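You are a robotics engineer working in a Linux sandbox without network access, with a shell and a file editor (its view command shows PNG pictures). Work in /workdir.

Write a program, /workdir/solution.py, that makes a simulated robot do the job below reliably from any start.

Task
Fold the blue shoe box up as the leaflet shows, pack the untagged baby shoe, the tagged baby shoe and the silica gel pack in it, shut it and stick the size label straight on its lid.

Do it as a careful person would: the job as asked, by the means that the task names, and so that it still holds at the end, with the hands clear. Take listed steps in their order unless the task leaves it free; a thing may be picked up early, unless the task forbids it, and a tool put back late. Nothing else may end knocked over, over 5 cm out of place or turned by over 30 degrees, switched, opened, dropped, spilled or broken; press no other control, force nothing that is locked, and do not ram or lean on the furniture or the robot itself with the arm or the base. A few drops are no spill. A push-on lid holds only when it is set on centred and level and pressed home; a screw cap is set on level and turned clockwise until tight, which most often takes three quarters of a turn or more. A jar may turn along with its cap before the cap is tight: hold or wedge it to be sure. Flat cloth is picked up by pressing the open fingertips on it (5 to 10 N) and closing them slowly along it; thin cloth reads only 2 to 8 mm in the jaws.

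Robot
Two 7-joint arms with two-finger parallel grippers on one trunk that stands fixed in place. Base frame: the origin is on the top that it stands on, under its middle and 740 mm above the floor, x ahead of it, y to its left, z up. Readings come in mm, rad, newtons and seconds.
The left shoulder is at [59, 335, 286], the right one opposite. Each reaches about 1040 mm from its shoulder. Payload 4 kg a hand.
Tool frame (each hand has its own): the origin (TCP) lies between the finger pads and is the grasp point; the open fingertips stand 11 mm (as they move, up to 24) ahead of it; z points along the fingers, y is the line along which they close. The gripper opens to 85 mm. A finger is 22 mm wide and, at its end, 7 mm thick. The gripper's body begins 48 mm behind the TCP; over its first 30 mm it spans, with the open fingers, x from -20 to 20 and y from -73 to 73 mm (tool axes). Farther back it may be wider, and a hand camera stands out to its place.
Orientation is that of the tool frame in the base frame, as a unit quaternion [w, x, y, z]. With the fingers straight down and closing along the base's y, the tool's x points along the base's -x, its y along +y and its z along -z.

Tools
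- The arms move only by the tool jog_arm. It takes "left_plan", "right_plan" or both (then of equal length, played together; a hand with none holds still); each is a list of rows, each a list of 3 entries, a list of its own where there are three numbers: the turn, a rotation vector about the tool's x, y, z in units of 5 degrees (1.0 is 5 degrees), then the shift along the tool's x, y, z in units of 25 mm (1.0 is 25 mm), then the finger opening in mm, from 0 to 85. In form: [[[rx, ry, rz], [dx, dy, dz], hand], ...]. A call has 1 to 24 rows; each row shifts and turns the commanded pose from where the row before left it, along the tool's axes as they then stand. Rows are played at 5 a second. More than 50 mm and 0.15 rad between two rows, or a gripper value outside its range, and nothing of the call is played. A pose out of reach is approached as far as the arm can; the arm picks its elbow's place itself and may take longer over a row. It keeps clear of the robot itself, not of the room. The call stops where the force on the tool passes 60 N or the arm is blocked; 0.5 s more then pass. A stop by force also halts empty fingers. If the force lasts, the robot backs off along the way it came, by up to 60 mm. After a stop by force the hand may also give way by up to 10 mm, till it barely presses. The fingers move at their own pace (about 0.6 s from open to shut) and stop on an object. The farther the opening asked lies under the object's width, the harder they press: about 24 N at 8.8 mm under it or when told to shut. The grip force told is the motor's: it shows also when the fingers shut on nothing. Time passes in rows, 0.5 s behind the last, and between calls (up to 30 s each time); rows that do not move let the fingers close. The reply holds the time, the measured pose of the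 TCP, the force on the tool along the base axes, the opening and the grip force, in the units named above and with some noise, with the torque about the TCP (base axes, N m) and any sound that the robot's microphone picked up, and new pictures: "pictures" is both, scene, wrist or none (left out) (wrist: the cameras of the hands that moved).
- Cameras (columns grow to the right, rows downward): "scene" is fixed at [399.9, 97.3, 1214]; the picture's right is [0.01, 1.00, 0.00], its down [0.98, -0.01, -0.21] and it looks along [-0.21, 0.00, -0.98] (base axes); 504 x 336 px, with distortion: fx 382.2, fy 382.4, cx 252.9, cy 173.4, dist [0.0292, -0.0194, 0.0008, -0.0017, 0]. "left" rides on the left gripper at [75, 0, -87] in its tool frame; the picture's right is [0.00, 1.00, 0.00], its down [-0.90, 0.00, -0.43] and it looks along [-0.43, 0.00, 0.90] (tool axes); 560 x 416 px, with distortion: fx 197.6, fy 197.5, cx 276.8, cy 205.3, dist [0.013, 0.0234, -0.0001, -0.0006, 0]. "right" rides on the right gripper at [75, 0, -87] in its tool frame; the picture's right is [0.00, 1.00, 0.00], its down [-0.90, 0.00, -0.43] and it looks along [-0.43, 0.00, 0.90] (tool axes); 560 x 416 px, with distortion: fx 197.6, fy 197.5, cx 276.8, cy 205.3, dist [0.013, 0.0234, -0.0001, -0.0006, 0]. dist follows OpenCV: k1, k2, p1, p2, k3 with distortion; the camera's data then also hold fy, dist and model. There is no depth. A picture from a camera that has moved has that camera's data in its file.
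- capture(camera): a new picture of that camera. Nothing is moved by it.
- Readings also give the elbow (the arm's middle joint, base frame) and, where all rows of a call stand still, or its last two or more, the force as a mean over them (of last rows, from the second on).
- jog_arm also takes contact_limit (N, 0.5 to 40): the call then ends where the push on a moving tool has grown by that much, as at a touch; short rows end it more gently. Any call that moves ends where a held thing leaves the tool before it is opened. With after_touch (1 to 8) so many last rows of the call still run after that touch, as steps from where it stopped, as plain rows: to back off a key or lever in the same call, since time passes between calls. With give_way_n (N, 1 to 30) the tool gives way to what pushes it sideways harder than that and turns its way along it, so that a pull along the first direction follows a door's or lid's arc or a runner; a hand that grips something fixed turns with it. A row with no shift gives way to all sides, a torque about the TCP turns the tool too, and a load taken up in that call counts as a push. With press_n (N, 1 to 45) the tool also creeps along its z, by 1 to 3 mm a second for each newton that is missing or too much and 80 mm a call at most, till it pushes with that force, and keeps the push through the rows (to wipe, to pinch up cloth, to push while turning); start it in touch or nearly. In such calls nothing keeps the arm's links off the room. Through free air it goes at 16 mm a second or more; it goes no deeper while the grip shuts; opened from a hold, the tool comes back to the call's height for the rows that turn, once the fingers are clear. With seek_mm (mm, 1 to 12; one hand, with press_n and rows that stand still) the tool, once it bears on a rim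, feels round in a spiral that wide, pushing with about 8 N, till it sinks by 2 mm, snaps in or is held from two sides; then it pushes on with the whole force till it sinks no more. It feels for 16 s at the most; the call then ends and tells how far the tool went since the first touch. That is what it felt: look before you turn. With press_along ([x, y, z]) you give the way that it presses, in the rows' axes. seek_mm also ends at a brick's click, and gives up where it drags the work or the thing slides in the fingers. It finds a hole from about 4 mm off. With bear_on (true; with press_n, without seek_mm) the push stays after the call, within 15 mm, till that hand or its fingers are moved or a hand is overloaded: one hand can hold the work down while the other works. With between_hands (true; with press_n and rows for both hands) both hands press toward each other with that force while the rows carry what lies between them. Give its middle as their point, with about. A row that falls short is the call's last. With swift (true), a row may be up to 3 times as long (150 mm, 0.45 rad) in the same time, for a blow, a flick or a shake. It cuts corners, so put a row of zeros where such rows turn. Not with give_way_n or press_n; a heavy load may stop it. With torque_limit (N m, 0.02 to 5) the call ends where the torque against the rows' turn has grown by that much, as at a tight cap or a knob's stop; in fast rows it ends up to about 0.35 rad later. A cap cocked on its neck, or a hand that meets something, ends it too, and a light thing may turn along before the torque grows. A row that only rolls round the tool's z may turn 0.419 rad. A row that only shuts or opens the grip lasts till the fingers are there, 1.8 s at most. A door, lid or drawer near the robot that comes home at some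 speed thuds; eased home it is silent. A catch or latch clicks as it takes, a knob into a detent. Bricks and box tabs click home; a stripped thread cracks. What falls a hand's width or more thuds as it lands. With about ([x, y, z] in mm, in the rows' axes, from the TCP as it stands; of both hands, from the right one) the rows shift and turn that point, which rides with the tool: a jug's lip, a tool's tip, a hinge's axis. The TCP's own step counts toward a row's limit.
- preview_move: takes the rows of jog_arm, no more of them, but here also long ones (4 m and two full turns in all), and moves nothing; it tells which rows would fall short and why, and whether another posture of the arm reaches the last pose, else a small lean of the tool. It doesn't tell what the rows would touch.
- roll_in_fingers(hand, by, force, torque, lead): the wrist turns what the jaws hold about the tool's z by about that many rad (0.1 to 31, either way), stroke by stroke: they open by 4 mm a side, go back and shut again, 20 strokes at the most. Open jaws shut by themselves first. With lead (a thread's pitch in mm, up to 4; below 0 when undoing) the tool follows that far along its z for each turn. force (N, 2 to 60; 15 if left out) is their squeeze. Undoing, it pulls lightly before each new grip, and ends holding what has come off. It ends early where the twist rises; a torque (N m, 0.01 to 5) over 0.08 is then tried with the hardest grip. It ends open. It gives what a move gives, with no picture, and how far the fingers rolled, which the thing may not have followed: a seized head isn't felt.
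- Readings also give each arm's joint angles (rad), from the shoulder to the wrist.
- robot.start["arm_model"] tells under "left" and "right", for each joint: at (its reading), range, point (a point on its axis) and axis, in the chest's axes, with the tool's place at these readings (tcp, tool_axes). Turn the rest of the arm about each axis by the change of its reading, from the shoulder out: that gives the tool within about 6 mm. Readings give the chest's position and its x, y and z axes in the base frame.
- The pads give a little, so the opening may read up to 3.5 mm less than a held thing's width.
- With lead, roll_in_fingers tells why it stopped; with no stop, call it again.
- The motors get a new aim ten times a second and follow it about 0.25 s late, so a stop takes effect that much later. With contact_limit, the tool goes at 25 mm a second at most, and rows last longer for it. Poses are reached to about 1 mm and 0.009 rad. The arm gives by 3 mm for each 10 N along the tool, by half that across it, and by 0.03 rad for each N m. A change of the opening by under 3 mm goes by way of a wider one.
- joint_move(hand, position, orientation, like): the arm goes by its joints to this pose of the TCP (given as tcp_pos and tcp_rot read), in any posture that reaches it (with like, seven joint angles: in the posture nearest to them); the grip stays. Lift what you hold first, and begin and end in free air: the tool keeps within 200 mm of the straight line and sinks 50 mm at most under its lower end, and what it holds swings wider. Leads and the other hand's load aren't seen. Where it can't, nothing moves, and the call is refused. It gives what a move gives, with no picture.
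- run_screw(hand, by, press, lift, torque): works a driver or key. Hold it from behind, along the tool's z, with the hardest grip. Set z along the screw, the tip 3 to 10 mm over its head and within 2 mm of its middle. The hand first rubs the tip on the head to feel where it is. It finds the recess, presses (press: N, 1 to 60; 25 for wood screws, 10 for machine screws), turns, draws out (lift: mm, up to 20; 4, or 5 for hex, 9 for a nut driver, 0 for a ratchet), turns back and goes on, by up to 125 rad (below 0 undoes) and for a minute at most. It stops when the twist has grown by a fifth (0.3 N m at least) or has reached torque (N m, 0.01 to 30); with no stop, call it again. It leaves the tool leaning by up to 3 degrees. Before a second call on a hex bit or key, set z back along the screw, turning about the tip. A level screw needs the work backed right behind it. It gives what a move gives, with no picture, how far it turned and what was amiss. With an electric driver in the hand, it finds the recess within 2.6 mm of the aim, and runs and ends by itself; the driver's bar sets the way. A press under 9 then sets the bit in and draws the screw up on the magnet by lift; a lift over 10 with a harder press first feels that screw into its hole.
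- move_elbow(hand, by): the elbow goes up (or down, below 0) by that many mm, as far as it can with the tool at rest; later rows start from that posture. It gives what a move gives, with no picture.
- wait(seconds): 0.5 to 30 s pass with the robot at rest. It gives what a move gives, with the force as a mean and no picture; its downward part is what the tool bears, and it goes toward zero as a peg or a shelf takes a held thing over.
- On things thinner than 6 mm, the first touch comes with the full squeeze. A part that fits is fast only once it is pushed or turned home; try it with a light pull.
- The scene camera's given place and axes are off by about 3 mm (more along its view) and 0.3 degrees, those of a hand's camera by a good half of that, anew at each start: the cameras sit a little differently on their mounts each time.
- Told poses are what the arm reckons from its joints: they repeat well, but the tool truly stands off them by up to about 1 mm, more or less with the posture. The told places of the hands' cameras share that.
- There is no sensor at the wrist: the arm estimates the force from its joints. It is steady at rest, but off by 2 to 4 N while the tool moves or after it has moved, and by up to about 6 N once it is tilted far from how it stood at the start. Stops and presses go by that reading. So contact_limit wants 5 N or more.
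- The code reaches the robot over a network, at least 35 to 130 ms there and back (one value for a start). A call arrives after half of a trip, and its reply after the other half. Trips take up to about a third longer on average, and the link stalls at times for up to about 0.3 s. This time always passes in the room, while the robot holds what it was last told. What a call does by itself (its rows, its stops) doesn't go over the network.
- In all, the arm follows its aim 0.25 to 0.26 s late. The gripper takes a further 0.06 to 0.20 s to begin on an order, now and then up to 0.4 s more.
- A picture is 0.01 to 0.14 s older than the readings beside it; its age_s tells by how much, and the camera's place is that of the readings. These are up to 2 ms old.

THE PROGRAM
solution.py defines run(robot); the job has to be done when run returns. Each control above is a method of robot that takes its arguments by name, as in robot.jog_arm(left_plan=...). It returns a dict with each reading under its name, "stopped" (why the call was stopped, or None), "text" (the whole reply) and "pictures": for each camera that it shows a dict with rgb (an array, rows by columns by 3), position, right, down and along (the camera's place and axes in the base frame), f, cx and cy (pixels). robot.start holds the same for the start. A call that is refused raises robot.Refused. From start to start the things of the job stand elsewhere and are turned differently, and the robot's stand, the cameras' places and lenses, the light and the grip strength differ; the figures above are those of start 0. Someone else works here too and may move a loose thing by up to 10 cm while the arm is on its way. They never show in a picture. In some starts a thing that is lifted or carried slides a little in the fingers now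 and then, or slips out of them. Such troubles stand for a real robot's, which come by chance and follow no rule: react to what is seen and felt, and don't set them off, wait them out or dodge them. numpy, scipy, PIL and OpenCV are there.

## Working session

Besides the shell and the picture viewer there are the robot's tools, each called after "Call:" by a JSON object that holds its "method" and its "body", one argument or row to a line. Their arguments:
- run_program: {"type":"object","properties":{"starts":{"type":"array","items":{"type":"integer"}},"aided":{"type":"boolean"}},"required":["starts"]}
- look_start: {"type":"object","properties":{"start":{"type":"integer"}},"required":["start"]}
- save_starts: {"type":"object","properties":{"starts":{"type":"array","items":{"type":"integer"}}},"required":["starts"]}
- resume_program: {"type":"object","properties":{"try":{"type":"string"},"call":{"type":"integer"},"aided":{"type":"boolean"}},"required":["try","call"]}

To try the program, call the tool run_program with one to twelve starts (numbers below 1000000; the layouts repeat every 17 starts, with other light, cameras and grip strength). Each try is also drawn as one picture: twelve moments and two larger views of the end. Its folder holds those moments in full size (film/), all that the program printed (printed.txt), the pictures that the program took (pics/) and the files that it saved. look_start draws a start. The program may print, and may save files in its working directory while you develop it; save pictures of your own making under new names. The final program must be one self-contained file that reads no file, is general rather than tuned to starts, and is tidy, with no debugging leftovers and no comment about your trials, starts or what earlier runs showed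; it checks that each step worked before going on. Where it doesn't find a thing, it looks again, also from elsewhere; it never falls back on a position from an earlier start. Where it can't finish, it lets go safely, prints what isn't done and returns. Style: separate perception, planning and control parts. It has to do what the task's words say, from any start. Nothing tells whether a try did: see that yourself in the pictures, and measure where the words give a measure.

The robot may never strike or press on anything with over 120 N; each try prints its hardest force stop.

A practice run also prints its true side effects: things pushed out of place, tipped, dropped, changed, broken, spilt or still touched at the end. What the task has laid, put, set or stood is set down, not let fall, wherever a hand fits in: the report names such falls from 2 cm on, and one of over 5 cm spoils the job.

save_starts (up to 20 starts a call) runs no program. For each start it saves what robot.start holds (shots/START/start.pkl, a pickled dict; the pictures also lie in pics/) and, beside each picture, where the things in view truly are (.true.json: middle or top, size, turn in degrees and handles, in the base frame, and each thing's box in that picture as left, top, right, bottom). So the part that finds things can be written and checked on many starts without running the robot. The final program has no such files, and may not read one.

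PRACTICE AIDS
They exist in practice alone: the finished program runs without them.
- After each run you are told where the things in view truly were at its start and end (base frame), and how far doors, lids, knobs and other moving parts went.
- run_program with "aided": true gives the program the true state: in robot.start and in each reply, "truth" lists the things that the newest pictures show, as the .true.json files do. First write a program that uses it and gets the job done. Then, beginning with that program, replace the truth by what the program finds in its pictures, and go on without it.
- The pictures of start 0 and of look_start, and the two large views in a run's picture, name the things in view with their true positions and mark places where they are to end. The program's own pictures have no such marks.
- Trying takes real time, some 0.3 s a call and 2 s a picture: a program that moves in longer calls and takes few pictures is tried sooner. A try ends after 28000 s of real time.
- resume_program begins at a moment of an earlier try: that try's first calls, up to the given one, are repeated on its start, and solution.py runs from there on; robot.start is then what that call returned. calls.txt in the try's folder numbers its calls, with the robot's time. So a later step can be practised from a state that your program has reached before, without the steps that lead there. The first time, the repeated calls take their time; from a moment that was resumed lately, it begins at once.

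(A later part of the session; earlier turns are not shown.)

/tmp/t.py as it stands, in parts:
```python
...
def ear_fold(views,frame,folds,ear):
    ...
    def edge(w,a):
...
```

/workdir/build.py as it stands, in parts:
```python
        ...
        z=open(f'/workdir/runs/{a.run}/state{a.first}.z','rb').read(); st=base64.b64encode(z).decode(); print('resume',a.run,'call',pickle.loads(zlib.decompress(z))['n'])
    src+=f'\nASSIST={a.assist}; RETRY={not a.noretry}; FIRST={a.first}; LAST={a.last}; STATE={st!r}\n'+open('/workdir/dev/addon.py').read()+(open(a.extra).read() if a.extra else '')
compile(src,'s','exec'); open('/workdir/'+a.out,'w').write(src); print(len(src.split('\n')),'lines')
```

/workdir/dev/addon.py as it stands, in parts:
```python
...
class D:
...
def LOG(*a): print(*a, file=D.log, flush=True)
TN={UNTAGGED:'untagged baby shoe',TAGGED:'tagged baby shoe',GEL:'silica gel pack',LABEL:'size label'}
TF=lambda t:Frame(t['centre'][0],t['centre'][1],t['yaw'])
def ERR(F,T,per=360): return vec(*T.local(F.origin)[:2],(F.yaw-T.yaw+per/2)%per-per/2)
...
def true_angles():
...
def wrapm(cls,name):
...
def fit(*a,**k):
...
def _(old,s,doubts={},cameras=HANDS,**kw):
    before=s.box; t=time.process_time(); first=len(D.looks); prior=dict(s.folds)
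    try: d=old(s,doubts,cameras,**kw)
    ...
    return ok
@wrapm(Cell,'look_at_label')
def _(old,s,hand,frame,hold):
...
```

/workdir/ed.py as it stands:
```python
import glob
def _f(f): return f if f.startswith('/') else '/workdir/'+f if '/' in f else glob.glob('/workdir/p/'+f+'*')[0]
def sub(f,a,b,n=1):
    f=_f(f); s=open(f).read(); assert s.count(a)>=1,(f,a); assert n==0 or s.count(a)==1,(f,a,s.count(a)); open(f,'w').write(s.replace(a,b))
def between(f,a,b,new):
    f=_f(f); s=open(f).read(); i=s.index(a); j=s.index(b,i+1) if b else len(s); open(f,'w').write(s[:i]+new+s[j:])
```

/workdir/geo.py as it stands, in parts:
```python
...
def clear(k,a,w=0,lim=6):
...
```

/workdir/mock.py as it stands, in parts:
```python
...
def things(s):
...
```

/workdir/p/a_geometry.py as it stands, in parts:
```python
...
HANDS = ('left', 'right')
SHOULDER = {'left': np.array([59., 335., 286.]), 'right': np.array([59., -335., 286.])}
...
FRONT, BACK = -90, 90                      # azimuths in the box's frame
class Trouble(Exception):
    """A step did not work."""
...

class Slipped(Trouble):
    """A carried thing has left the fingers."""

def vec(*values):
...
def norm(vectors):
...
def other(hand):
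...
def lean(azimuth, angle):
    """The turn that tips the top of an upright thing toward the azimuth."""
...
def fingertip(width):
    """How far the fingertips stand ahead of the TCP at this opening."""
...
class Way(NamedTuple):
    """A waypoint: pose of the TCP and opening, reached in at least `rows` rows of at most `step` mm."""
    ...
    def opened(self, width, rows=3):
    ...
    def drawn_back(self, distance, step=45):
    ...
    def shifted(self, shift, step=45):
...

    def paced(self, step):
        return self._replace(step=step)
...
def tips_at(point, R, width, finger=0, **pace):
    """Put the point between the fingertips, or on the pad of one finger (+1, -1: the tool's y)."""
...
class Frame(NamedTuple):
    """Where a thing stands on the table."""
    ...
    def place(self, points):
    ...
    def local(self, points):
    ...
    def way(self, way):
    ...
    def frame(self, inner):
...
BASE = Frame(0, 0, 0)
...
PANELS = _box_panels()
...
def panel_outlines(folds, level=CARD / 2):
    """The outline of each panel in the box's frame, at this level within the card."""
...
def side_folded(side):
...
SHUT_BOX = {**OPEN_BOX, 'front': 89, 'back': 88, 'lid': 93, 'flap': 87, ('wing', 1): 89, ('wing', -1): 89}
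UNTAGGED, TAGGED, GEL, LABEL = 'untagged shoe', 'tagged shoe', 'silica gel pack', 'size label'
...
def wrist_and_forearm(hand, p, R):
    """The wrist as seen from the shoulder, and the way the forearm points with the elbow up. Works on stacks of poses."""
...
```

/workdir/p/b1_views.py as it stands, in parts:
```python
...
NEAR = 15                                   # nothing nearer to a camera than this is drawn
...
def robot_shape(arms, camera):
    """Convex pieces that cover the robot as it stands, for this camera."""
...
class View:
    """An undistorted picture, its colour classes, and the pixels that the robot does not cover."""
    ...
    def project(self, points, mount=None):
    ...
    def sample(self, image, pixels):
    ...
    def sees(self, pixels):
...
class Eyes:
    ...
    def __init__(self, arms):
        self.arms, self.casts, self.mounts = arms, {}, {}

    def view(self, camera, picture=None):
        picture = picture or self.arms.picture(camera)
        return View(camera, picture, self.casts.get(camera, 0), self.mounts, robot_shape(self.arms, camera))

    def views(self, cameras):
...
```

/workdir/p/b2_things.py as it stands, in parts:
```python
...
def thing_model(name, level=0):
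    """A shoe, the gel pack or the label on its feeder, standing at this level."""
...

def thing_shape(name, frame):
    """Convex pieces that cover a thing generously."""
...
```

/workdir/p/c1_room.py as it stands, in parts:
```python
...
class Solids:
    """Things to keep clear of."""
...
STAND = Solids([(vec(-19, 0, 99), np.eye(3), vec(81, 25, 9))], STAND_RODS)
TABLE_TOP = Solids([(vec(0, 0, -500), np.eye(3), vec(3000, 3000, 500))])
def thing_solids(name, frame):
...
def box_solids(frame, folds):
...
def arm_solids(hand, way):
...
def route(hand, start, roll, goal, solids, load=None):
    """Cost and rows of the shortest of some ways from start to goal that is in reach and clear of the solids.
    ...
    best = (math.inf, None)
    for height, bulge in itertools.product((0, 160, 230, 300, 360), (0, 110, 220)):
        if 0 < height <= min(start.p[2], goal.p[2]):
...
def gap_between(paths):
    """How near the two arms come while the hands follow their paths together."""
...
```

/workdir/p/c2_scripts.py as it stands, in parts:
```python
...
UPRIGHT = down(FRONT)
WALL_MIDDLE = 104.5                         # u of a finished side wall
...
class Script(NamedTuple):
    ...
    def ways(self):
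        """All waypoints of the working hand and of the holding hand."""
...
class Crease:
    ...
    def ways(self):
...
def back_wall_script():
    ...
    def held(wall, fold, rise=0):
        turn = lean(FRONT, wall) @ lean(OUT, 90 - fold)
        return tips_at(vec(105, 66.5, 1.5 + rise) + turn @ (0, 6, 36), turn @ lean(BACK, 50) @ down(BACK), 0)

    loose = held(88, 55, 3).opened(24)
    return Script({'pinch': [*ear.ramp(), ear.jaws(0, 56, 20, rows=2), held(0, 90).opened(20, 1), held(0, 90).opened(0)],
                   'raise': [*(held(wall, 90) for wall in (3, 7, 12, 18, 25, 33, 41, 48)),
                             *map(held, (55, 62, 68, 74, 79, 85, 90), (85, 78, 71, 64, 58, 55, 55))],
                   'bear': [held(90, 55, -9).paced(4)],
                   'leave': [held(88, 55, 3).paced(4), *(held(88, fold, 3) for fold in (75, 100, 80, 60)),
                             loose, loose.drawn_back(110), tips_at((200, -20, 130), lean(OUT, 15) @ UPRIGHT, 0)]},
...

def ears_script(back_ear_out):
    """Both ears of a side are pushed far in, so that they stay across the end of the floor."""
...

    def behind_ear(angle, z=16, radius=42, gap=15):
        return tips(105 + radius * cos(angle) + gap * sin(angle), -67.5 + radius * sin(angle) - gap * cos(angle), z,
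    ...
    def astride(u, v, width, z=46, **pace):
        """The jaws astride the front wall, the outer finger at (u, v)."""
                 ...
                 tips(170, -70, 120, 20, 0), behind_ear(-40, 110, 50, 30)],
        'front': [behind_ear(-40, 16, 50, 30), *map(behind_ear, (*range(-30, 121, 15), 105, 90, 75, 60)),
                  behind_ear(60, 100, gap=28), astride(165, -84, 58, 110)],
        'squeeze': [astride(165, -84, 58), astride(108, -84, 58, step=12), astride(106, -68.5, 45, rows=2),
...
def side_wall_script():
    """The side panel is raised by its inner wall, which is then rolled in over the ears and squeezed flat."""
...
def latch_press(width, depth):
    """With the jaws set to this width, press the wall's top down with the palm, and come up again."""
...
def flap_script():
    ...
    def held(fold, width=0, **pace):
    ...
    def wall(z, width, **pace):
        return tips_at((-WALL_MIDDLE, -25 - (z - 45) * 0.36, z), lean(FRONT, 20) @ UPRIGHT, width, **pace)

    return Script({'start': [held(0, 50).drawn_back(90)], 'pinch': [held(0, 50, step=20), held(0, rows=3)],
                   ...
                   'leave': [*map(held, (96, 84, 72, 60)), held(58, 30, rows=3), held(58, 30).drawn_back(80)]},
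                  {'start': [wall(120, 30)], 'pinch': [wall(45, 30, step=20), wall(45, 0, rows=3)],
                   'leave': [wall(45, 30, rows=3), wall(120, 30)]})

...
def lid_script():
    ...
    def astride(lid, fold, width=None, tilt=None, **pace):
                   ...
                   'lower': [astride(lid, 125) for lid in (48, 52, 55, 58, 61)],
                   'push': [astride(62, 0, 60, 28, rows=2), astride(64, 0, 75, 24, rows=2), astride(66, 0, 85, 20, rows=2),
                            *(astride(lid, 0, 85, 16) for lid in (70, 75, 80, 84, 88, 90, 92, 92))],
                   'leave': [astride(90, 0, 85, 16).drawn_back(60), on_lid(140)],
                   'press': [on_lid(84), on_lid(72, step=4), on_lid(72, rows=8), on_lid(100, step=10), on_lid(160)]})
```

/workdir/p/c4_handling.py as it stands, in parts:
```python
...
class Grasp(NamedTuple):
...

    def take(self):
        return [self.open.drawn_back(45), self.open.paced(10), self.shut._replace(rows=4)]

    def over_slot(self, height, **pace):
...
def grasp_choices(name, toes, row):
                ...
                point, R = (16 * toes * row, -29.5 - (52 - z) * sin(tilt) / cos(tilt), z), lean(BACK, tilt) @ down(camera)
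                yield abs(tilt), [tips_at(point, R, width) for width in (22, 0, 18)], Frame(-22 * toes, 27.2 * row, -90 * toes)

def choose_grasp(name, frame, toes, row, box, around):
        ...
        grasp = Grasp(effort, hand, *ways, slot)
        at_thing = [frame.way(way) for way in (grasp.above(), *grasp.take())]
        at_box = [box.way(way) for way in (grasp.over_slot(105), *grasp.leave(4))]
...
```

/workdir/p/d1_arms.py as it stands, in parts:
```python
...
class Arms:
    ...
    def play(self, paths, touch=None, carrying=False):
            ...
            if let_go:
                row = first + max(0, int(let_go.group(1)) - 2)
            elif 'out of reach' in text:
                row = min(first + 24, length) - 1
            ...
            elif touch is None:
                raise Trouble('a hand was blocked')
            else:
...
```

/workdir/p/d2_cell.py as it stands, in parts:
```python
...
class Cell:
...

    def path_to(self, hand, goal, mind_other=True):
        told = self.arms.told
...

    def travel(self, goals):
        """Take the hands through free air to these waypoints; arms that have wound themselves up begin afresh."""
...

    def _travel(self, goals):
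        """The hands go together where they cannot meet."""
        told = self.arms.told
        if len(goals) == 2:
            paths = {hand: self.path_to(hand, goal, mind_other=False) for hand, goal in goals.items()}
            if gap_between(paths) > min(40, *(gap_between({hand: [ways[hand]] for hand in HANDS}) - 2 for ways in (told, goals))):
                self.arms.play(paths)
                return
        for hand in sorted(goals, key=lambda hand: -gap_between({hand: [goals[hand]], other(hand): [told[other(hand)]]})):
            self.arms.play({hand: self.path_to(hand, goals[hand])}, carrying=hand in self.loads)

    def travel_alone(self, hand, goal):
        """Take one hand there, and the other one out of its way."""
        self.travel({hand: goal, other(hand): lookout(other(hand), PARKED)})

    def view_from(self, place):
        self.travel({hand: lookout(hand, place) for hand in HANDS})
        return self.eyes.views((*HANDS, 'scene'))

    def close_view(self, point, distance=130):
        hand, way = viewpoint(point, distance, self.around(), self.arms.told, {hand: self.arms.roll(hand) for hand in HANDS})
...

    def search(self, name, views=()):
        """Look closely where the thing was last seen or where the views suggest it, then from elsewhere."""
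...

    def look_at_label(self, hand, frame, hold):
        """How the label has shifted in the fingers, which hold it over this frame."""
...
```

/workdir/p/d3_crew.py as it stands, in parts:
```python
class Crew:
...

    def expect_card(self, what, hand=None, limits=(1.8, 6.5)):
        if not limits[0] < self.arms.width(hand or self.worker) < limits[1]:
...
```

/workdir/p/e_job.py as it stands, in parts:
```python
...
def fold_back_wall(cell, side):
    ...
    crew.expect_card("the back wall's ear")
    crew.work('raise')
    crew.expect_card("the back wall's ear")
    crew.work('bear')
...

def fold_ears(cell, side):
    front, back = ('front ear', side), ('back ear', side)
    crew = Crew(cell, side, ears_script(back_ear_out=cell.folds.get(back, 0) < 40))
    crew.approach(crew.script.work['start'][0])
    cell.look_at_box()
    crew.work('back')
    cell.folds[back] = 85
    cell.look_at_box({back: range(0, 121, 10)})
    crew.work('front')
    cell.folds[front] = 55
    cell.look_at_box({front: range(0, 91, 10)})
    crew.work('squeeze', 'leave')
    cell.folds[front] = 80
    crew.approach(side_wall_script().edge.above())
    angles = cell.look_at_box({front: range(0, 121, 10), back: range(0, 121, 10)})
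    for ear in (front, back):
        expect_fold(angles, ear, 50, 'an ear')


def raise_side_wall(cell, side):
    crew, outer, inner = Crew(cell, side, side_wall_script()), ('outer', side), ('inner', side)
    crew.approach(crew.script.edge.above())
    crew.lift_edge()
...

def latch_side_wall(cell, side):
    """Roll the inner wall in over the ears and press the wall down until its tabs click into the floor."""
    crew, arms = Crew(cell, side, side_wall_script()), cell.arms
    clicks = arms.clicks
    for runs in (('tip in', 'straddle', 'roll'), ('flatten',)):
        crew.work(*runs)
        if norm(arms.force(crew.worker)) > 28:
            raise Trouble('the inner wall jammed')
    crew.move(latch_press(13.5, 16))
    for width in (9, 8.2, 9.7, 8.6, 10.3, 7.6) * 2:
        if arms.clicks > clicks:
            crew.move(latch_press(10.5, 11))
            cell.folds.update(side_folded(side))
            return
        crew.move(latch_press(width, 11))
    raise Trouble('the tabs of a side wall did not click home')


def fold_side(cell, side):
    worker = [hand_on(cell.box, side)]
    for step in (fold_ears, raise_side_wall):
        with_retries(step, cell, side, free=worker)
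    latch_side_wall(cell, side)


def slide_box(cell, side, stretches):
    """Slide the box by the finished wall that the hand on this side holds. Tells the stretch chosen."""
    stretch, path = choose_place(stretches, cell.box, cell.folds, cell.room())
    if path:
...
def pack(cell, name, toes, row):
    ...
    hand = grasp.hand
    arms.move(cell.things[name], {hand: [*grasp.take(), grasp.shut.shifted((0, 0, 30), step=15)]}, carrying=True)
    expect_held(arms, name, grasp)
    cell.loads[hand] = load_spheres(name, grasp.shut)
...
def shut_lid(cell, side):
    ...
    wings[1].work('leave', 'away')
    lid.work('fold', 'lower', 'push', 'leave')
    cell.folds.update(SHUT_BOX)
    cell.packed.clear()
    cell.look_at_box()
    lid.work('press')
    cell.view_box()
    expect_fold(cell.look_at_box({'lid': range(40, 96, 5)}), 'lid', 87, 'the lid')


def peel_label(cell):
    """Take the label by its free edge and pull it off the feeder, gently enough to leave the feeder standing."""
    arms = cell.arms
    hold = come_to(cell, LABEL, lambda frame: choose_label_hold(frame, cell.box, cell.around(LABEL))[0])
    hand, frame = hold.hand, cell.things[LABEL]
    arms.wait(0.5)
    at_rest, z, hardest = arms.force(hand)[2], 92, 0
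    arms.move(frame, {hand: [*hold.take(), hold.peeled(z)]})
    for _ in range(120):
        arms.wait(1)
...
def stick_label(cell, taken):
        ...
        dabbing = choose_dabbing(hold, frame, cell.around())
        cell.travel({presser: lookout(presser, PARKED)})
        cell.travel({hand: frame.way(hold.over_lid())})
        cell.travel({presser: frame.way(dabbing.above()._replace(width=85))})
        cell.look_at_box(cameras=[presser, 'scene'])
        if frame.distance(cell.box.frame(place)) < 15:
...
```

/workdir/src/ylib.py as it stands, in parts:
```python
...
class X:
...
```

```bash
cd /workdir; python3 - <<'E'
from ed import *
sub('b2','''def thing_shape(name, frame):''','''def ear_fold(views, frame, folds, ear):
    """An ear's angle. Its cut edges show their grain even where it stands before other card."""
    wall = PANELS[ear][0]
    grains = [cv2.GaussianBlur(np.abs(view.light - cv2.GaussianBlur(view.light, (0, 0), 2)), (0, 0), 1.2) for view in views]

    def evidence(angles):
        corners = frame.place(panel_outlines({**folds, wall: angles[0], ear: angles[1]})[ear])
        points = np.vstack([np.linspace(corners[4], corners[3], 12)[2:], np.linspace(corners[3], corners[2], 9)])
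        pixels = [view.project(points) for view in views]
        return sum((np.minimum(view.sample(grain, at), 0.2) * view.sees(at)).mean() for view, grain, at in zip(views, grains, pixels))

    return max(itertools.product(range(74, 97, 2), range(-15, 104, 4)), key=evidence)[1]


def thing_shape(name, frame):''')
E
cat > t1.py <<'E'
import sys; sys.path.insert(0,"/workdir")
from rp import *
for run in sorted(os.listdir('runs')):
    if run[:3] not in('060','058') or not os.path.exists(f'runs/{run}/looks.z'): continue
    L=looks(run); out=[]
    for i,d in enumerate(L):
        ks=[k for k in d.get('doubts',{}) if k[0]=='front ear']
        if not ks: continue
        k=ks[0]; B=Frame(*L[i+d['count']]['box']) if i+d['count']<len(L) else Frame(*d['box']); h=hand_on(B,k[1])
        vs=[getview(run,j) for j in (i,i+1)]; v=[x for x in vs if x.camera==h]
        t=time.time(); a=ear_fold(v,B,d['folds'],k); s='%s%d/%s'%('A' if len(d['doubts'])==1 else 'B',a,'%.0f'%d['angles'][k] if k in d['angles'] else '-')
        if len(d['doubts'])==2: kb=('back ear',k[1]); s+=' b%d'%ear_fold(v,B,d['folds'],kb)
        out.append(s)
    print(run,out,'%.1f'%(time.time()-t))
E
python3 t1.py
```

```text
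058_start0 ['A57/56', 'B85/- b85', 'A53/52', 'B85/- b81'] 0.6
058_start16 ['A53/55', 'B85/- b89', 'A53/52', 'B85/- b85'] 0.6
058_start9 ['A53/54', 'B85/- b85', 'A53/53', 'B85/- b85'] 0.5
060_start19 ['A53/55', 'B85/- b81'] 0.6
060_start20 ['A57/56', 'B85/- b85', 'A49/53', 'B81/- b85'] 0.6
060_start21 ['A57/55', 'B85/- b85', 'A53/53', 'B85/- b85'] 0.6
060_start22 ['A57/57', 'B85/- b45'] 0.6
060_start23 ['A57/55', 'B85/- b85', 'A53/53', 'B85/- b81'] 0.6
060_start24 ['A53/53', 'B81/- b85'] 0.6
060_start25 ['A57/57', 'B85/- b45', 'A49/52', 'B85/- b81'] 0.6
060_start27 ['A49/51', 'B93/- b93'] 0.6
060_start28 ['A21/23', 'B21/- b85'] 0.5
060_start29 ['A53/55', 'B85/- b85', 'A53/52', 'B85/- b81'] 0.6
060_start30 ['A29/30', 'B29/- b85'] 0.6
060_start32 ['A57/56', 'B85/- b85', 'A53/52', 'B85/- b81'] 0.6
```

```bash
cd /workdir; python3 - <<'E'
from ed import *
sub('b2','''    return max(itertools.product(range(74, 97, 2), range(-15, 104, 4)), key=evidence)[1]''','''    return max(itertools.product(range(74, 97, 2) if wall == 'front' else range(82, 93, 2), range(-15, 104, 4)), key=evidence)[1]''')
E
python3 t1.py | grep -E "22|25|27"; cat mtest.py; cat mock.py | head -80
```

```text
060_start22 ['A57/57', 'B85/- b41'] 0.4
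060_start25 ['A57/57', 'B85/- b45', 'A49/52', 'B85/- b81'] 0.4
060_start27 ['A49/51', 'B93/- b93'] 0.4
# offline crash test of the whole job with a kinematic mock and stubbed perception
import sys,os,time,pickle,numpy as np; sys.path.insert(0,'/workdir'); os.chdir('/tmp')
import solution as S, ptest, mock
for n in map(int,sys.argv[1:]):
    r=mock.Mock(n); B,th,TM=ptest.layout(n); real=S.Cell.__dict__['survey']
    def survey(c,p):
        c.view_from(S.LOOKOUTS[0]); c.view_from(S.LOOKOUTS[1]); c.box=S.Frame(*B); c.table=TM; c.view_box()
        for k,f in th.items(): c.close_view(f.origin+(0,0,25)); c.things[k]=S.Frame(*f)
    S.Cell.survey=survey
    def look(c,doubts={},cameras=0,**k):
        return {k:(0 if S.who() in('look',) and 0 else 90) if k in doubts and max(doubts[k])>92 or k in doubts and k[0] in('outer',) else 0 for k in S.CREASE_PLAY}
    S.Cell.look_at_box=look; S.Cell.recognise=lambda *a:True; S.expect_fold=S.expect_held=lambda *a:0; S.Crew.expect_card=lambda *a,**k:0
    S.Arms.lag=lambda s,h:-3*S.vec(1,1,1); S.Eyes.view=lambda *a:None; S.Cell.look_at_label=lambda *a:S.BASE; S.fit=lambda v,m,f,**k:S.Fit(f,{},1,100); S.Arms.force=lambda s,h:S.vec(0,0,-4.*(S.who()=='force' or 1)*(s.told[h].width==0))
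    oj=r.jog_arm
    def jog(**k): x=oj(**k); x['text']='click'; return x
    r.jog_arm=jog; t=time.time(); S.D.n=0
    S.run(r); print(n,'robot %.0fs calls %d cpu %.0fs'%(r.r['time_s'],r.calls,time.time()-t))
    sys.stdout.flush()
    for h in ():
        p=np.array([a for a,b,c in r.trace[h]]); R=np.array([b for a,b,c in r.trace[h]]); print('  ',h,'reach %.0f roll %.0f'%(S.reach_margin(h,p,R).min(),abs(S.arm_posture(h,p,R)[2]).max()))
    os.system('grep -E "PLAN|TROUBLE|Error|==" /tmp/log.txt' if len(sys.argv)==2 else 'grep -E "TIGHT|TROUBLE|Error" /tmp/log.txt')
import pickle,json,numpy as np,copy
from scipy.spatial.transform import Rotation as Rot
def things(s):
    T={}
    for c in ['scene','left','right']:
        for t in json.load(open(f'/workdir/shots/{s}/pics/000_{c}.true.json'))['things']: T[t['name']]=t
    return T
class Mock:
    class Refused(Exception): pass
    def __init__(s,n):
        s.start=pickle.load(open(f'/workdir/shots/{n}/start.pkl','rb')); s.start['truth']=list(things(n).values())
        s.r={k:copy.deepcopy(v) for k,v in s.start.items() if k!='pictures'}; s.r['stopped']=None; s.r['text']=''; s.trace={'left':[],'right':[]}; s.calls=0
    def pose(s,h):
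        w,x,y,z=s.r[h+'_tcp_rot']; return np.array(s.r[h+'_tcp_pos'],float),Rot.from_quat([x,y,z,w]).as_matrix()
    def jog_arm(s,left_plan=None,right_plan=None,**kw):
        from solution import arm_posture
        s.calls+=1
        if left_plan and right_plan: assert len(left_plan)==len(right_plan)
        for h,pl in (('left',left_plan),('right',right_plan)):
            if not pl: continue
            assert 1<=len(pl)<=24; json.dumps(pl)
            p,R=s.pose(h)
            for t,d,w in pl:
                assert np.linalg.norm(d)*25<=50 and np.radians(np.linalg.norm(t)*5)<=0.15 and 0<=w<=85,(t,d,w)
                p=p+R@np.array(d)*25; R=R@Rot.from_rotvec(np.array(t)*5,degrees=True).as_matrix(); s.trace[h].append((p,R,w))
            x,y,z,q=Rot.from_matrix(R).as_quat(); s.r[h+'_tcp_pos']=p.tolist(); s.r[h+'_tcp_rot']=[q,x,y,z]; s.r[h+'_width']=w
            s.r[h+'_joint angles']=[0]*6+[np.radians(arm_posture(h,p,R)[2])*(-1 if h=='left' else 1)]
        s.r['time_s']+=0.5+0.2*len(left_plan or right_plan)
        return copy.deepcopy(s.r)
    def wait(s,seconds): s.r['time_s']+=seconds; return copy.deepcopy(s.r)
    def capture(s,camera): return {'pictures':{camera:s.start['pictures'][camera]},'truth':s.start['truth']}
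```

```bash
cd /workdir; sed -n '/== 10/,$p' runs/060_start25/log.txt | grep -v peel_label | cut -c1-330 | tail -14; cat > t1.py <<'E'
import sys; sys.path.insert(0,"/workdir")
from rp import *
L=looks('060_start25'); d=L[-3]; print(d['camera'],L[-2]['camera'],d['box'])
W={x['camera']:Way(*x['way']) for x in L[-3:-1]}
print(W['left'].p,W['left'].R,W['right'].p)
st=pickle.loads(zlib.decompress(open('runs/060_start25/state10.z','rb').read()))
box=Frame(*st['box']); th={k:Frame(*f) for k,f in st['things'].items()}
around=thing_solids(LABEL,th[LABEL])+STAND+box_solids(box,SHUT_BOX)
t,hold,place=choose_label_hold(th[LABEL],box,around); fr=box.frame(place); db=choose_dabbing(hold,fr,around)
goal=fr.way(db.above()._replace(width=85)); lh=fr.way(hold.over_lid()); print(hold,goal.p,goal.R[:,2],goal.R[:,0])
c,path=route('right',lookout('right',PARKED),0,goal,around+TABLE_TOP+arm_solids('left',lh))
for i,w in enumerate(path): print(i+1,w.p.round(),round(gap_between({'left':[lh],'right':[w]})),end='; ')
print(SHOULDER['left']+wrist_and_forearm('left',lh.p,lh.R)[0],SHOULDER['right']+wrist_and_forearm('right',goal.p,goal.R)[0])
E
python3 t1.py
```

```text
 202 t465 come_to> 13 l [410. 609. 163.] r81 r [ 330. -560.  330.] r1
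  SEE#72 size label True (array([337. , 554.8, 126. ]), array([-0.5, -2.1, -0. ])) ([335.0, 554.0, 75.0], 126.0, 0)
 204 t467 come_to> 1 l [411. 608. 163.] r81 r [ 330. -560.  330.] r1
  PLAN choose_label_hold (LabelHold(hand='left', camera=0, tilt=35), LabelHold(hand='left', camera=0, tilt=45), Frame(x=np.float64(19.99999999999997), y=np.float64(0.0), yaw=np.float64(0.0))) 0s
 262 t547 stick_label> 1 r [ 330. -560.  330.] r1
 263 t551 stick_label> 12 l [320. 139. 175.] r103
   ! 264 ['right hand out of reach, approached as far as the arm can: row 21 (row 21: the arm would meet the other arm; short by 24.0 mm and 0.087 rad)']
 264 t556 stick_label> 32 r [442.  17. 360.] r38
   ! 267 ['right hand out of reach, approached as far as the arm can: row 21 (row 21: the arm would meet the other arm; short by 24.0 mm and 0.087 rad)']
 267 t566 stick_label> 32 r [444.  17. 359.] r39
  TROUBLE OutOfReach('a pose was out of reach') ['label', 'stick_label', 'travel', '_travel', '<lambda>', '_', 'play']
  state#73 {'lw': 89, 'rw': 88, 'rfe': 90, 'lid': 96, 'front': 89, 'ro': 90, 'li': 94, 'lo': 90, 'flap': 83, 'lt': 86, 'ri': 95, 'rt': 85, 'back': 86}
  TIGHT let_go  left reach -9 at 9/10 [364. 133. 277.] [610. 112. 106.] roll 106 at 9
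 271 t572 let_go 10 l e[ 0.3 -0.7 -0.8] F[ 2. -0. -1.] w17.9 r106
left right (np.float64(279.55000797433803), np.float64(125.45324397537937), np.float64(80.22358759043459))
[322.3 139.6 174.2] [[ 0.17  0.7  -0.7 ]
 [ 0.99 -0.12  0.12]
 [ 0.   -0.71 -0.71]] [444.1  16.7 358.7]
LabelHold(hand='left', camera=0, tilt=45) [166.08 165.3  258.47] [ 0.42 -0.07 -0.91] [-0.89  0.15 -0.42]
1 [ 330. -560.  360.] 532; 2 [ 357. -541.  360.] 529; 3 [ 383. -520.  360.] 511; 4 [ 408. -497.  360.] 482; 5 [ 430. -472.  360.] 453; 6 [ 450. -445.  360.] 423; 7 [ 469. -417.  360.] 394; 8 [ 484. -387.  360.] 364; 9 [ 498. -355.  360.] 334; 10 [ 508. -323.  360.] 304; 11 [ 516. -289.  360.] 268; 12 [ 521. -255.  360.] 226; 13 [ 523. -221.  360.] 184; 14 [ 521. -187.  360.] 144; 15 [ 517. -152.  360.] 106; 16 [ 510. -118.  360.] 71; 17 [499. -85. 360.] 45; 18 [486. -53. 360.] 21; 19 [469. -22. 360.] 4; 20 [449.   8. 360.] 3; 21 [427.  36. 360.] -6; 22 [402.  61. 360.] -9; 23 [374.  85. 360.] 7; 24 [344. 106. 360.] 11; 25 [312. 124. 360.] 22; 26 [278. 139. 360.] 46; 27 [242. 151. 360.] 77; 28 [205. 160. 360.] 107; 29 [166. 165. 360.] 135; 30 [166. 165. 326.] 155; 31 [166. 165. 292.] 149; 32 [166. 165. 258.] 144; [536.13 101.54 393.92] [ 37.17 187.51 538.97]
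```

```bash
cd /workdir; cat > t1.py <<'E'
import sys; sys.path.insert(0,"/workdir")
from rp import *
for run in sorted(os.listdir('runs')):
    if run[:3] not in('060',) or not os.path.exists(f'runs/{run}/looks.z'): continue
    L=looks(run); last={}
    for i,d in enumerate(L):
        for k,t in d['truth'].items():
            if k.startswith('blue shoe box') or 'centre' not in t: continue
            c=vec(*t['centre'])
            if k in last and norm(c-last[k][0])>6 and not d['packed'] and len(d['things'])==4 and d['folds'].get('lid',0)<5 and norm(c[:2]-vec(*d['box'][:2]))>120: print(run,k,last[k][0],'look',last[k][1],'->',c,'look',i,'call',d['call'],'box',vec(*d['box']).round(),Frame(*d['box']).local(c).round())
            last[k]=(c,i)
E
python3 t1.py; sed -n '/== 1/,/== 3/p' runs/060_start27/log.txt | cut -c1-150 | grep -E "PLAN|LOOK|==|push" | head -24
```

```text
060_start20 shoe strap [ 245. -599.   46.] look 52 -> [   7. -447.   46.] look 53 call 140 box [ 296. -123.  100.] [-269.  341.   46.]
060_start20 untagged baby shoe [ 249. -605.   31.] look 53 -> [ 248. -673.   31.] look 54 call 144 box [ 296. -123.  100.] [-533.  142.   31.]
060_start22 shoe strap [  91. -194.   46.] look 38 -> [200. -35.  46.] look 39 call 71 box [364. 229. 102.] [-225.  215.   46.]
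060_start25 shoe strap [ 298. -241.   46.] look 54 -> [  31. -196.   46.] look 55 call 144 box [295. 124.  80.] [-361.  203.   46.]
060_start27 silica gel pack [ 392. -486.   13.] look 16 -> [ 401. -487.   13.] look 17 call 28 box [ 359. -230.   79.] [-244.  -91.   13.]
060_start27 silica gel pack [ 402. -487.   13.] look 32 -> [ 423. -491.   13.] look 33 call 69 box [ 375. -229.   77.] [-244. -107.   13.]
060_start27 silica gel pack [ 426. -491.   13.] look 39 -> [ 438. -491.   13.] look 40 call 88 box [ 379. -235.   81.] [-244.  -98.   13.]
060_start29 shoe strap [ 237. -398.   46.] look 52 -> [ 293. -253.   46.] look 53 call 146 box [294. 124.  80.] [-371.  -65.   46.]
060_start32 shoe strap [ 291. -588.   46.] look 52 -> [  61. -595.   46.] look 53 call 145 box [ 295. -124.  100.] [-423.  312.   46.]
== 1 put the blank in reach call 19 t61
  PLAN choose_place (-1, array([ 370., -225.,   80.])) 4s
  PLAN pushers [('left', array([140. ,  10. ,  21.1])), ('right', array([-140. ,   -1.3,   23.5]))] 0s
 20 t69 push_blank> 10 l [ 295. -143.  134.] r42 r [ 213. -411.  131.] r5
 21 t71 push_blank 6 l e[-0.3  1.3  5.5] F[ 4.  4. 16.] w0.0 r42 r e[0.2 0.6 5.2] F[-1. -0. 18.] w0.0 r7
 22 t76 push_blank 24 l e[-0.2  1.4 -0.9] F[0. 0. 2.] w0.0 r40 r e[ 0.8 -0.2 -0.2] F[-0. -0.  1.] w0.0 r0
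  LOOK#15 push_blank moved[ 2.7 -3.7 -0.5] err[ 0.4 -0.2  0.4] q0.96 n411 0.5s 
  PLAN pushers [('left', array([140. ,  10. ,  21.1])), ('right', array([-140. ,    3.8,   23.2]))] 0s
 25 t78 push_blank> 2 l [ 351. -109.  134.] r40 r [ 286. -381.  133.] r0
 26 t80 push_blank 6 l e[-0.1  0.8  5.5] F[ 3.  4. 16.] w0.0 r38 r e[-0.   0.5  5.2] F[ 0.  2. 20.] w0.0 r2
 27 t84 push_blank 17 l e[ 0.1  0.6 -1.1] F[-0.  0.  1.] w0.0 r39 r e[0.6 1.  0.5] F[ 1. -0. -1.] w0.0 r-1
  LOOK#17 push_blank moved[ 3.8 -6.1 -0.4] err[ 1.2 -0.3  0.4] q0.95 n339 0.5s 
== 2 fold up the front and back walls call 29 t84
  LOOK#19 fold_front_wall moved[ 0.6 -0.2  0.2] err[ 1.7 -0.5  0.6] q0.96 n478 0.5s front?=-1/0 
  LOOK#21 fold_front_wall moved[-0.4  1.3 -0.9] err[ 2.5  0.  -0.3] q0.94 n274 0.5s front?=18/19 
  LOOK#23 fold_front_wall moved[-2.1  1.4 -1.2] err[ 1.9 -0.2  0.5] q0.90 n484 0.5s front?=87/87 rfe=-12/-12 lfe=2/-12 
  LOOK#25 fold_back_wall moved[-0.9 -0.  -0.2] err[ 0.9 -0.2  0.3] q0.90 n454 0.5s front=87/87 rfe=-9/- rbe?=1/0 lfe=9/-12 
  LOOK#30 fold_back_wall moved[  3.8 -11.7   0.4] err[ 0.7  0.5 -0.3] q0.60 n360 1.9s front=87/86 back=3/32 lid=-5/-19 rfe=-11/- rbe?=56/49 lfe=-13/-1
  LOOK#36 fold_back_wall moved[-4.3 -3.   3.9] err[ 0.8  0.5 -0.4] q0.81 n391 0.5s front=87/86 back=23/27 rfe=-10/- rbe?=42/37 lfe=-4/-12 
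== 3 fold the first side wall call 82 t206
```

```bash
cd /workdir; sed -n '/LOOK#25/,/== 3/p' runs/060_start27/log.txt | cut -c1-210 | grep -v "fold_back_wall>"; grep -c TROUBLE runs/060*/log.txt | tr '\n' ' '
```

```text
  LOOK#25 fold_back_wall moved[-0.9 -0.  -0.2] err[ 0.9 -0.2  0.3] q0.90 n454 0.5s front=87/87 rfe=-9/- rbe?=1/0 lfe=9/-12 
 50 t131 fold_back_wall 6 r e[-0.   0.4  8.4] F[-0.  3. 26.] w0.0 r-13
 51 t134 lift_edge 10 l e[4.  0.6 0.3] F[7. 2. 7.] w57.3 r-99
 52 t134 lift_edge 1 l e[5.3 0.5 0.2] F[10.  1.  7.] w57.6 r-99
 53 t136 lift_edge 6 l e[ 6.4  1.4 -2.4] F[9. 1. 2.] w57.6 r-100
  TIGHT lift_edge  left reach 147 at 6/7 [306. -54.  73.] [402.  19. 175.] roll 175 at 6
 54 t138 lift_edge 7 l e[-0.7  0.9 -0.8] F[-0.  1.  2.] w55.2 r-108
  TIGHT fold_back_wall  left reach 132 at 17/21 [ 299. -107.   53.] [387.   2. -16.] roll 176 at 4
 55 t144 fold_back_wall 21 l e[-1.2  0.6 -0.7] F[ 3. -2.  3.] w3.3 r-14
 56 t149 fold_back_wall 19 l e[ 0.  -3.2  6.1] F[ 0. -1. 14.] w6.9 r-111
  TROUBLE Trouble("the back wall's ear is not between the fingers") ['fold_back_wall', 'expect_card']
  state#27 {'back': 74, 'rbe': 56, 'lfe': -12, 'front': 87, 'rfe': -12}
 60 t155 let_go 11 l e[-0.6  0.6 -1. ] F[-3.  2.  4.] w24.9 r-110
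 61 t161 let_go 11 r e[-0.1 -0.1 -0.4] F[ 0. -0. -0.] w18.0 r-15
  LOOK#30 fold_back_wall moved[  3.8 -11.7   0.4] err[ 0.7  0.5 -0.3] q0.60 n360 1.9s front=87/86 back=3/32 lid=-5/-19 rfe=-11/- rbe?=56/49 lfe=-13/-12 lbe=10/0 
 66 t167 fold_back_wall 6 r e[0.7 0.2 8.4] F[-2.  4. 26.] w0.0 r-13
  TIGHT fold_back_wall  left reach 134 at 21/25 [ 310. -106.   53.] [389.   2. -16.] roll 180 at 4
 68 t174 fold_back_wall 25 l e[-5.4  0.5  0.9] F[-2. -3.  3.] w7.2 r-16
  TROUBLE Trouble("the back wall's ear is not between the fingers") ['fold_back_wall', 'expect_card']
  state#33 {'back': 26, 'rbe': 81, 'lfe': -12, 'front': 86}
 72 t181 let_go 11 l e[-0.2  1.4 -1.5] F[ 4. -0.  2.] w24.9 r-32
 73 t187 let_go 10 r e[ 0.3  0.1 -0.4] F[ 0.  0. -1.] w18.0 r-15
  LOOK#36 fold_back_wall moved[-4.3 -3.   3.9] err[ 0.8  0.5 -0.4] q0.81 n391 0.5s front=87/86 back=23/27 rfe=-10/- rbe?=42/37 lfe=-4/-12 
 77 t191 fold_back_wall 6 r e[0.1 1.1 8.2] F[-1.  4. 27.] w0.0 r-11
  TIGHT fold_back_wall  left reach 147 at 5/25 [305. -70.  34.] [402.  12. 170.] roll 178 at 8
 79 t198 fold_back_wall 25 l e[-0.7  1.5 -0.4] F[ 4. -0.  7.] w3.3 r-21
 80 t203 fold_back_wall 19 l e[-7.6  6.3 13.3] F[-9. 10. 27.] w3.6 r-109
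 81 t204 fold_back_wall 3 l e[-6.5  5.4 17.7] F[-5. 11. 36.] w3.6 r-109
 82 t206 fold_back_wall 6 r e[0.3 0.7 0.1] F[ 0.  1. -0.] w0.0 r-12
== 3 fold the first side wall call 82 t206
runs/060_start19/log.txt:1 runs/060_start20/log.txt:1 runs/060_start21/log.txt:1 runs/060_start22/log.txt:1 runs/060_start23/log.txt:1 runs/060_start24/log.txt:1 runs/060_start25/log.txt:1 runs/060_start27/log.txt:3 runs/060_start28/log.txt:3 runs/060_start29/log.txt:0 runs/060_start30/log.txt:1 runs/060_start32/log.txt:0 
```

```bash
cd /workdir; python3 - <<'E'
from ed import *
# --- front ear measure
between('b2','def ear_fold(','def thing_shape(','''def front_ear_fold(view, frame, side):
    """A front ear's angle. Its cut edges show their grain even where it stands before other card."""
    grain = cv2.GaussianBlur(np.abs(view.light - cv2.GaussianBlur(view.light, (0, 0), 2)), (0, 0), 1.2)

    def evidence(angles):
        corners = frame.place(panel_outlines({'front': angles[0], ('front ear', side): angles[1]})['front ear', side])
        pixels = view.project(np.vstack([np.linspace(corners[4], corners[3], 12)[2:], np.linspace(corners[3], corners[2], 9)]))
        return (np.minimum(view.sample(grain, pixels), 0.2) * view.sees(pixels)).mean()

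    return max(itertools.product(range(74, 97, 2), range(-15, 104, 4)), key=evidence)[1]


''')
sub('a_','''class Slipped(Trouble):''','''class Blocked(Trouble):
    """A move was stopped by force."""


class Slipped(Trouble):''')
sub('a_','''    def paced(self, step):''','''    def turned(self, turn, about):
        return Way(about + turn @ (self.p - about), turn @ self.R, self.width)

    def apart(self, way):
        """The distance between two poses; a turn counts by how far it moves a point 100 mm from its axis."""
        return norm(self.p - way.p) + 100 * Rotation.from_matrix(self.R.T @ way.R).magnitude()

    def paced(self, step):''')
# --- back wall
sub('c2','turn @ (0, 6, 36)','turn @ (0, 10, 36)')
sub('c2','''*map(held, (55, 62, 68, 74, 79, 85, 90), (85, 78, 71, 64, 58, 55, 55))],
                   'bear': [held(90, 55, -9).paced(4)],
                   'leave': [held(88, 55, 3).paced(4), *(held(88, fold, 3) for fold in (75, 100, 80, 60)),''',
'''*map(held, (55, 62, 68, 74, 80, 86, 93), (85, 78, 71, 64, 58, 55, 55))],
                   'bear': [held(93, 55, -10).paced(4)],
                   'leave': [held(88, 55, 1).paced(4), *(held(88, fold, 1) for fold in (75, 100, 80, 60)),''')
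sub('c2','loose = held(88, 55, 3).opened(24)','loose = held(88, 55, 1).opened(24)')
sub('e_','''    crew.work('raise')
    crew.expect_card("the back wall's ear")''','''    crew.work('raise')
    crew.expect_card("the back wall's ear", limits=(1.8, 12))''')
# --- ears
sub('c2','def ears_script(back_ear_out):','def ears_script(back_ear_out, low=16):')
sub('c2','def behind_ear(angle, z=16,','def behind_ear(angle, z=low,')
sub('c2',"""'front': [behind_ear(-40, 16, 50, 30), *map(behind_ear, (*range(-30, 121, 15), 105, 90, 75, 60)),
                  behind_ear(60, 100, gap=28), astride(165, -84, 58, 110)],""",
"""'front': [behind_ear(-40, 110, 50, 30), behind_ear(-40, low, 50, 30),
                  *map(behind_ear, (*range(-30, 121, 15), 105, 90, 75, 60)), behind_ear(60, 100, gap=28),
                  astride(165, -84, 58, 110)],""")
between('e_','def fold_ears(','def raise_side_wall','''def fold_ears(cell, side):
    front, back = ('front ear', side), ('back ear', side)
    crew = Crew(cell, side, ears_script(back_ear_out=cell.folds.get(back, 0) < 40))
    crew.approach(crew.script.work['start'][0])
    cell.look_at_box()
    crew.work('back')
    cell.folds[back] = 85
    cell.look_at_box({back: range(0, 121, 10)})
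    for low in (16, 24, 12):
        crew.move(ears_script(False, low).work['front'])
        cell.folds[front] = 55
        if cell.look_at_front_ear(crew.worker, side) > 42:
            break
    crew.work('squeeze', 'leave')
    cell.folds[front] = 80
    crew.approach(side_wall_script().edge.above())
    cell.look_at_front_ear(crew.worker, side, {back: range(0, 121, 10)})
    for ear in (front, back):
        expect_fold(cell.folds, ear, 55, 'an ear')


''')
sub('d2','''    def look_at_label(''','''    def look_at_front_ear(self, hand, side, doubts=None):
        self.look_at_box(doubts)
        angle = self.folds['front ear', side] = front_ear_fold(self.eyes.latest[hand], self.box, side)
        return angle

    def look_at_label(''')
sub('b1','''        self.arms, self.casts, self.mounts = arms, {}, {}
''','''        self.arms, self.casts, self.mounts, self.latest = arms, {}, {}, {}
''')
sub('b1','''        return View(camera, picture, self.casts.get(camera, 0), self.mounts, robot_shape(self.arms, camera))
''','''        self.latest[camera] = View(camera, picture, self.casts.get(camera, 0), self.mounts, robot_shape(self.arms, camera))
        return self.latest[camera]
''')
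# --- latch
between('e_','def latch_side_wall(','def fold_side(','''def latch_side_wall(cell, side):
    """Roll the inner wall in over the ears and press the wall down until its tabs click into the floor."""
    crew, arms = Crew(cell, side, side_wall_script()), cell.arms
    clicks = arms.clicks

    def press(width, depth):
        try:
            crew.move(latch_press(width, depth))
        except Blocked:
            crew.move(latch_press(width, depth)[-1:])

    for runs in (('tip in', 'straddle', 'roll'), ('flatten',)):
        crew.work(*runs)
        if norm(arms.force(crew.worker)) > 28:
            raise Trouble('the inner wall jammed')
    press(13.5, 16)
    for count, width in enumerate((9, 9, 8.2, 9.7, 8.6, 10.3, 7.6) * 2):
        if arms.clicks > clicks:
            press(10.5, 12.5)
            cell.folds.update(side_folded(side))
            return
        if count in (4, 8) and cell.folds.get(('outer', -side), 0) < 45:
            crew.tip_holder(6)
        press(width, max(11, 13 - count))
    raise Trouble('the tabs of a side wall did not click home')


''')
sub('d3','''    def expect_card(''','''    def tip_holder(self, angle):
        """Lean the holding hand farther to the box's front, about its fingertips."""
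        way = self.arms.told[self.holder]
        tips = way.p + way.R[:, 2] * fingertip(0)
        self.arms.move(BASE, {self.holder: [way.turned(lean(self.cell.box.yaw + FRONT, angle), tips)._replace(rows=3)]})

    def expect_card(''')
sub('d1','''                row = first + max(0, int(let_go.group(1)) - 2)
''','''                told = first + int(let_go.group(1)) - 1
                row = min(told, 1 + min(range(told, max(first, told - 3) - 1, -1), key=lambda row: sum(
                    round(self.told[hand].apart(path[row])) for hand, path in paths.items())))
''')
sub('d1',"raise Trouble('a hand was blocked')","raise Blocked('a hand was blocked')")
# --- flap holder, lid
sub('c2','''        return tips_at((-WALL_MIDDLE, -25 - (z - 45) * 0.36, z), lean(FRONT, 20) @ UPRIGHT, width, **pace)
''','''        return tips_at((-WALL_MIDDLE, -2 - (z - 54) * 0.47, z), lean(FRONT, 25) @ UPRIGHT, width, **pace)
''')
sub('c2','''{'start': [wall(120, 30)], 'pinch': [wall(45, 30, step=20), wall(45, 0, rows=3)],
                   'leave': [wall(45, 30, rows=3), wall(120, 30)]})''','''{'start': [wall(120, 23)], 'pinch': [wall(54, 23, step=20), wall(54, 0, rows=3)],
                   'leave': [wall(54, 23, rows=3), wall(120, 23)]})''')
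between('c2',"                   'push': [astride(62","                   'leave': [astride(90",'''                   'tuck': [astride(lid, 0, width, tilt, rows=rows) for lid, width, tilt, rows in (
                       (63, 49, 29, 1), (64.5, 52, 24, 2), (65.5, 56, 19, 1), (66, 62, 16, 2), (67, 74, 16, 1), (68, 85, 16, 3))],
                   'again': [astride(lid, 0, 85, tilt) for lid, tilt in ((62, 10), (55, 0), (48, -10), (44, -15))],
                   'push': [astride(lid, 0, 85, 16) for lid in (72, 76, 80, 84, 88, 90, 92, 92)],
''')
sub('e_','''    lid.work('fold', 'lower', 'push', 'leave')
    cell.folds.update(SHUT_BOX)
    cell.packed.clear()
''','''    cell.packed.clear()
    for _ in range(3):
        lid.work('fold', 'lower', 'tuck')
        cell.folds.update({**SHUT_BOX, 'back': 85, 'lid': 73, 'flap': 95})
        if cell.look_at_box({'flap': (45, 55, 65, 75, 95), 'lid': range(63, 89, 5)})['flap'] > 82:
            break
        lid.work('again')
    else:
        raise Trouble("the lid's flap did not go in behind the front wall")
    lid.work('push', 'leave')
    cell.folds.update(SHUT_BOX)
    cell.box = cell.box.frame(Frame(0, 10, 0))
''')
sub('c4','Frame(-22 * toes, 27.2 * row','Frame(-21 * toes, 27.2 * row')
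# --- travel order
between('d2','    def path_to(','    def travel(','''    def route_to(self, hand, goal, other_at=None):
        """Cost and rows of the hand's way to the goal, while the other hand stands at a waypoint."""
        solids = self.around() + TABLE_TOP + (arm_solids(other(hand), other_at) if other_at else Solids())
        return route(hand, self.arms.told[hand], self.arms.roll(hand), goal, solids, self.loads.get(hand))

''')
between('d2','    def _travel(','    def travel_alone','''    def _travel(self, goals):
        """The hands go together where they cannot meet, else in the better order."""
        told, carrying = self.arms.told, bool(self.loads)
        if len(goals) == 2:
            paths = {hand: self.route_to(hand, goal)[1] for hand, goal in goals.items()}
            if gap_between(paths) > min(40, *(gap_between({hand: [ways[hand]] for hand in HANDS}) - 2 for ways in (told, goals))):
                self.arms.play(paths, carrying=carrying)
                return
        orders = []
        for order in itertools.permutations(goals):
            at, cost, paths = dict(told), 0, {}
            for hand in order:
                effort, paths[hand] = self.route_to(hand, goals[hand], at[other(hand)])
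                at[hand] = goals[hand]
                cost += effort + 3 * short(30, gap_between({each: [at[each]] for each in HANDS}))
            orders.append((cost, paths))
        for hand, path in min(orders, key=lambda order: order[0])[1].items():
            self.arms.play({hand: path}, carrying=hand in self.loads)

''')
sub('c1','itertools.product((0, 160, 230, 300, 360), (0, 110, 220))','itertools.product((0, 160, 230, 300, 360, 440), (0, 110, 220, -90))')
sub('e_','''        cell.travel({presser: lookout(presser, PARKED)})
        cell.travel({hand: frame.way(hold.over_lid())})
        cell.travel({presser: frame.way(dabbing.above()._replace(width=85))})
''','''        cell.travel({hand: frame.way(hold.over_lid()), presser: frame.way(dabbing.above()._replace(width=85))})
''')
# --- grasp: second look, gentle descent
sub('c4','''    def take(self):
        return [self.open.drawn_back(45), self.open.paced(10), self.shut._replace(rows=4)]
''','''    def near(self):
        return self.open.drawn_back(50)
''')
sub('c4','(grasp.above(), *grasp.take())]','(grasp.above(), grasp.near(), grasp.open, grasp.shut)]')
sub('e_','''    arms.move(cell.things[name], {hand: [*grasp.take(), grasp.shut.shifted((0, 0, 30), step=15)]}, carrying=True)
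''','''    arms.move(cell.things[name], {hand: [grasp.near()]})
    cell.expect_unmoved(name, hand)
    if arms.move(cell.things[name], {hand: [grasp.open.paced(10)]}, touch=12):
        raise Trouble(f'the fingers met something on their way to the {name}')
    arms.move(cell.things[name], {hand: [grasp.shut._replace(rows=4), grasp.shut.shifted((0, 0, 30), step=15)]}, carrying=True)
''')
sub('d2','''    def search(self''','''    def expect_unmoved(self, name, hand):
        """A last look, from just before the thing."""
        found = fit([self.eyes.view(hand)], thing_model(name), self.things[name], slack=8)
        if found.quality < 0.25 or norm(found.frame.origin - self.things[name].origin) > 10:
            raise Trouble(f'the {name} is no longer where it was')

    def search(self''')
sub('e_','''    arms.wait(0.5)
    at_rest, z, hardest = arms.force(hand)[2], 92, 0
    arms.move(frame, {hand: [*hold.take(), hold.peeled(z)]})
''','''    arms.move(frame, {hand: hold.take()[:1]})
    cell.expect_unmoved(LABEL, hand)
    arms.wait(0.5)
    at_rest, z, hardest = arms.force(hand)[2], 92, 0
    arms.move(frame, {hand: [*hold.take()[1:], hold.peeled(z)]})
''')
sub('dev/addon.py','''@wrapm(Cell,'look_at_label')''','''@wrapm(Cell,'look_at_front_ear')
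def _(old,s,hand,side,doubts={}):
    a=old(s,hand,side,doubts); LOG('  EAR',a,true_angles().get(('front ear',side))); return a
@wrapm(Cell,'expect_unmoved')
def _(old,s,name,hand):
    T=D.T.get(TN[name])
    try: old(s,name,hand)
    except Trouble:
        T=D.T.get(TN[name])
        if not (T and norm(ERR(s.things[name],TF(T))[:2])<6): raise
        LOG('  FALSE ALARM')
    finally: T=D.T.get(TN[name]); LOG('  NEAR#%d'%(len(D.looks)-1),name,'q%.2f n%d'%(D.fit.quality,D.fit.support),ERR(D.fit.frame,s.things[name]),T and ERR(TF(T),s.things[name],180 if name==GEL else 360))
@wrapm(Cell,'look_at_label')''')
sub('dev/addon.py','''    before=s.box; t=''','''    doubts=doubts or {}; before=s.box; t=''')
sub('mtest.py',"S.Cell.recognise=lambda *a:True;","S.Cell.recognise=lambda *a:True; S.Cell.look_at_front_ear=lambda *a:60; S.Cell.expect_unmoved=lambda *a:0;")
sub('mtest.py',"or k in doubts and k[0] in('outer',)","or k in doubts and k[0] in('outer',)")
E
grep -n "path_to\|\.take()" p/*; python3 build.py; (python3 mtest.py 0 8 2>&1 | cut -c1-170 | tail -30)
```

```text
p/c4_handling.py:174:                      lambda hold: (hold.above(), *hold.take(), hold.peeled(150)))
p/e_job.py:278:    arms.move(frame, {hand: hold.take()[:1]})
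p/e_job.py:282:    arms.move(frame, {hand: [*hold.take()[1:], hold.peeled(z)]})
2406 lines
crash 3 s().get(('front ear',side))); return a
  File "/workdir/solution.py", line 1807, in look_at_front_ear
    angle = self.folds['front ear', side] = front_ear_fold(self.eyes.latest[hand], self.box, side)
                                                           ~~~~~~~~~~~~~~~~^^^^^^
KeyError: 'left'

0 robot 129s calls 48 cpu 9s
KeyError: 'left'
crash 3 s().get(('front ear',side))); return a
  File "/workdir/solution.py", line 1807, in look_at_front_ear
    angle = self.folds['front ear', side] = front_ear_fold(self.eyes.latest[hand], self.box, side)
                                                           ~~~~~~~~~~~~~~~~^^^^^^
KeyError: 'left'

8 robot 126s calls 48 cpu 10s
  TIGHT lift_edge  right reach 63 at 6/7 [314. -58.  73.] [ 318.    9. -155.] roll 176 at 5
KeyError: 'left'Traceback (most recent call last):
  File "<stdin>", line 232, in <module>
  File "/workdir/ed.py", line 4, in sub
    f=_f(f); s=open(f).read(); assert s.count(a)>=1,(f,a); assert n==0 or s.count(a)==1,(f,a,s.count(a)); open(f,'w').write(s.replace(a,b))
  File "/workdir/ed.py", line 2, in _f
    def _f(f): return f if f.startswith('/') else '/workdir/'+f if '/' in f else glob.glob('/workdir/p/'+f+'*')[0]
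                                                                                 ~~~~~~~~~~~~~~~~~~~~~~~~~~~~~~^^^
IndexError: list index out of range
```

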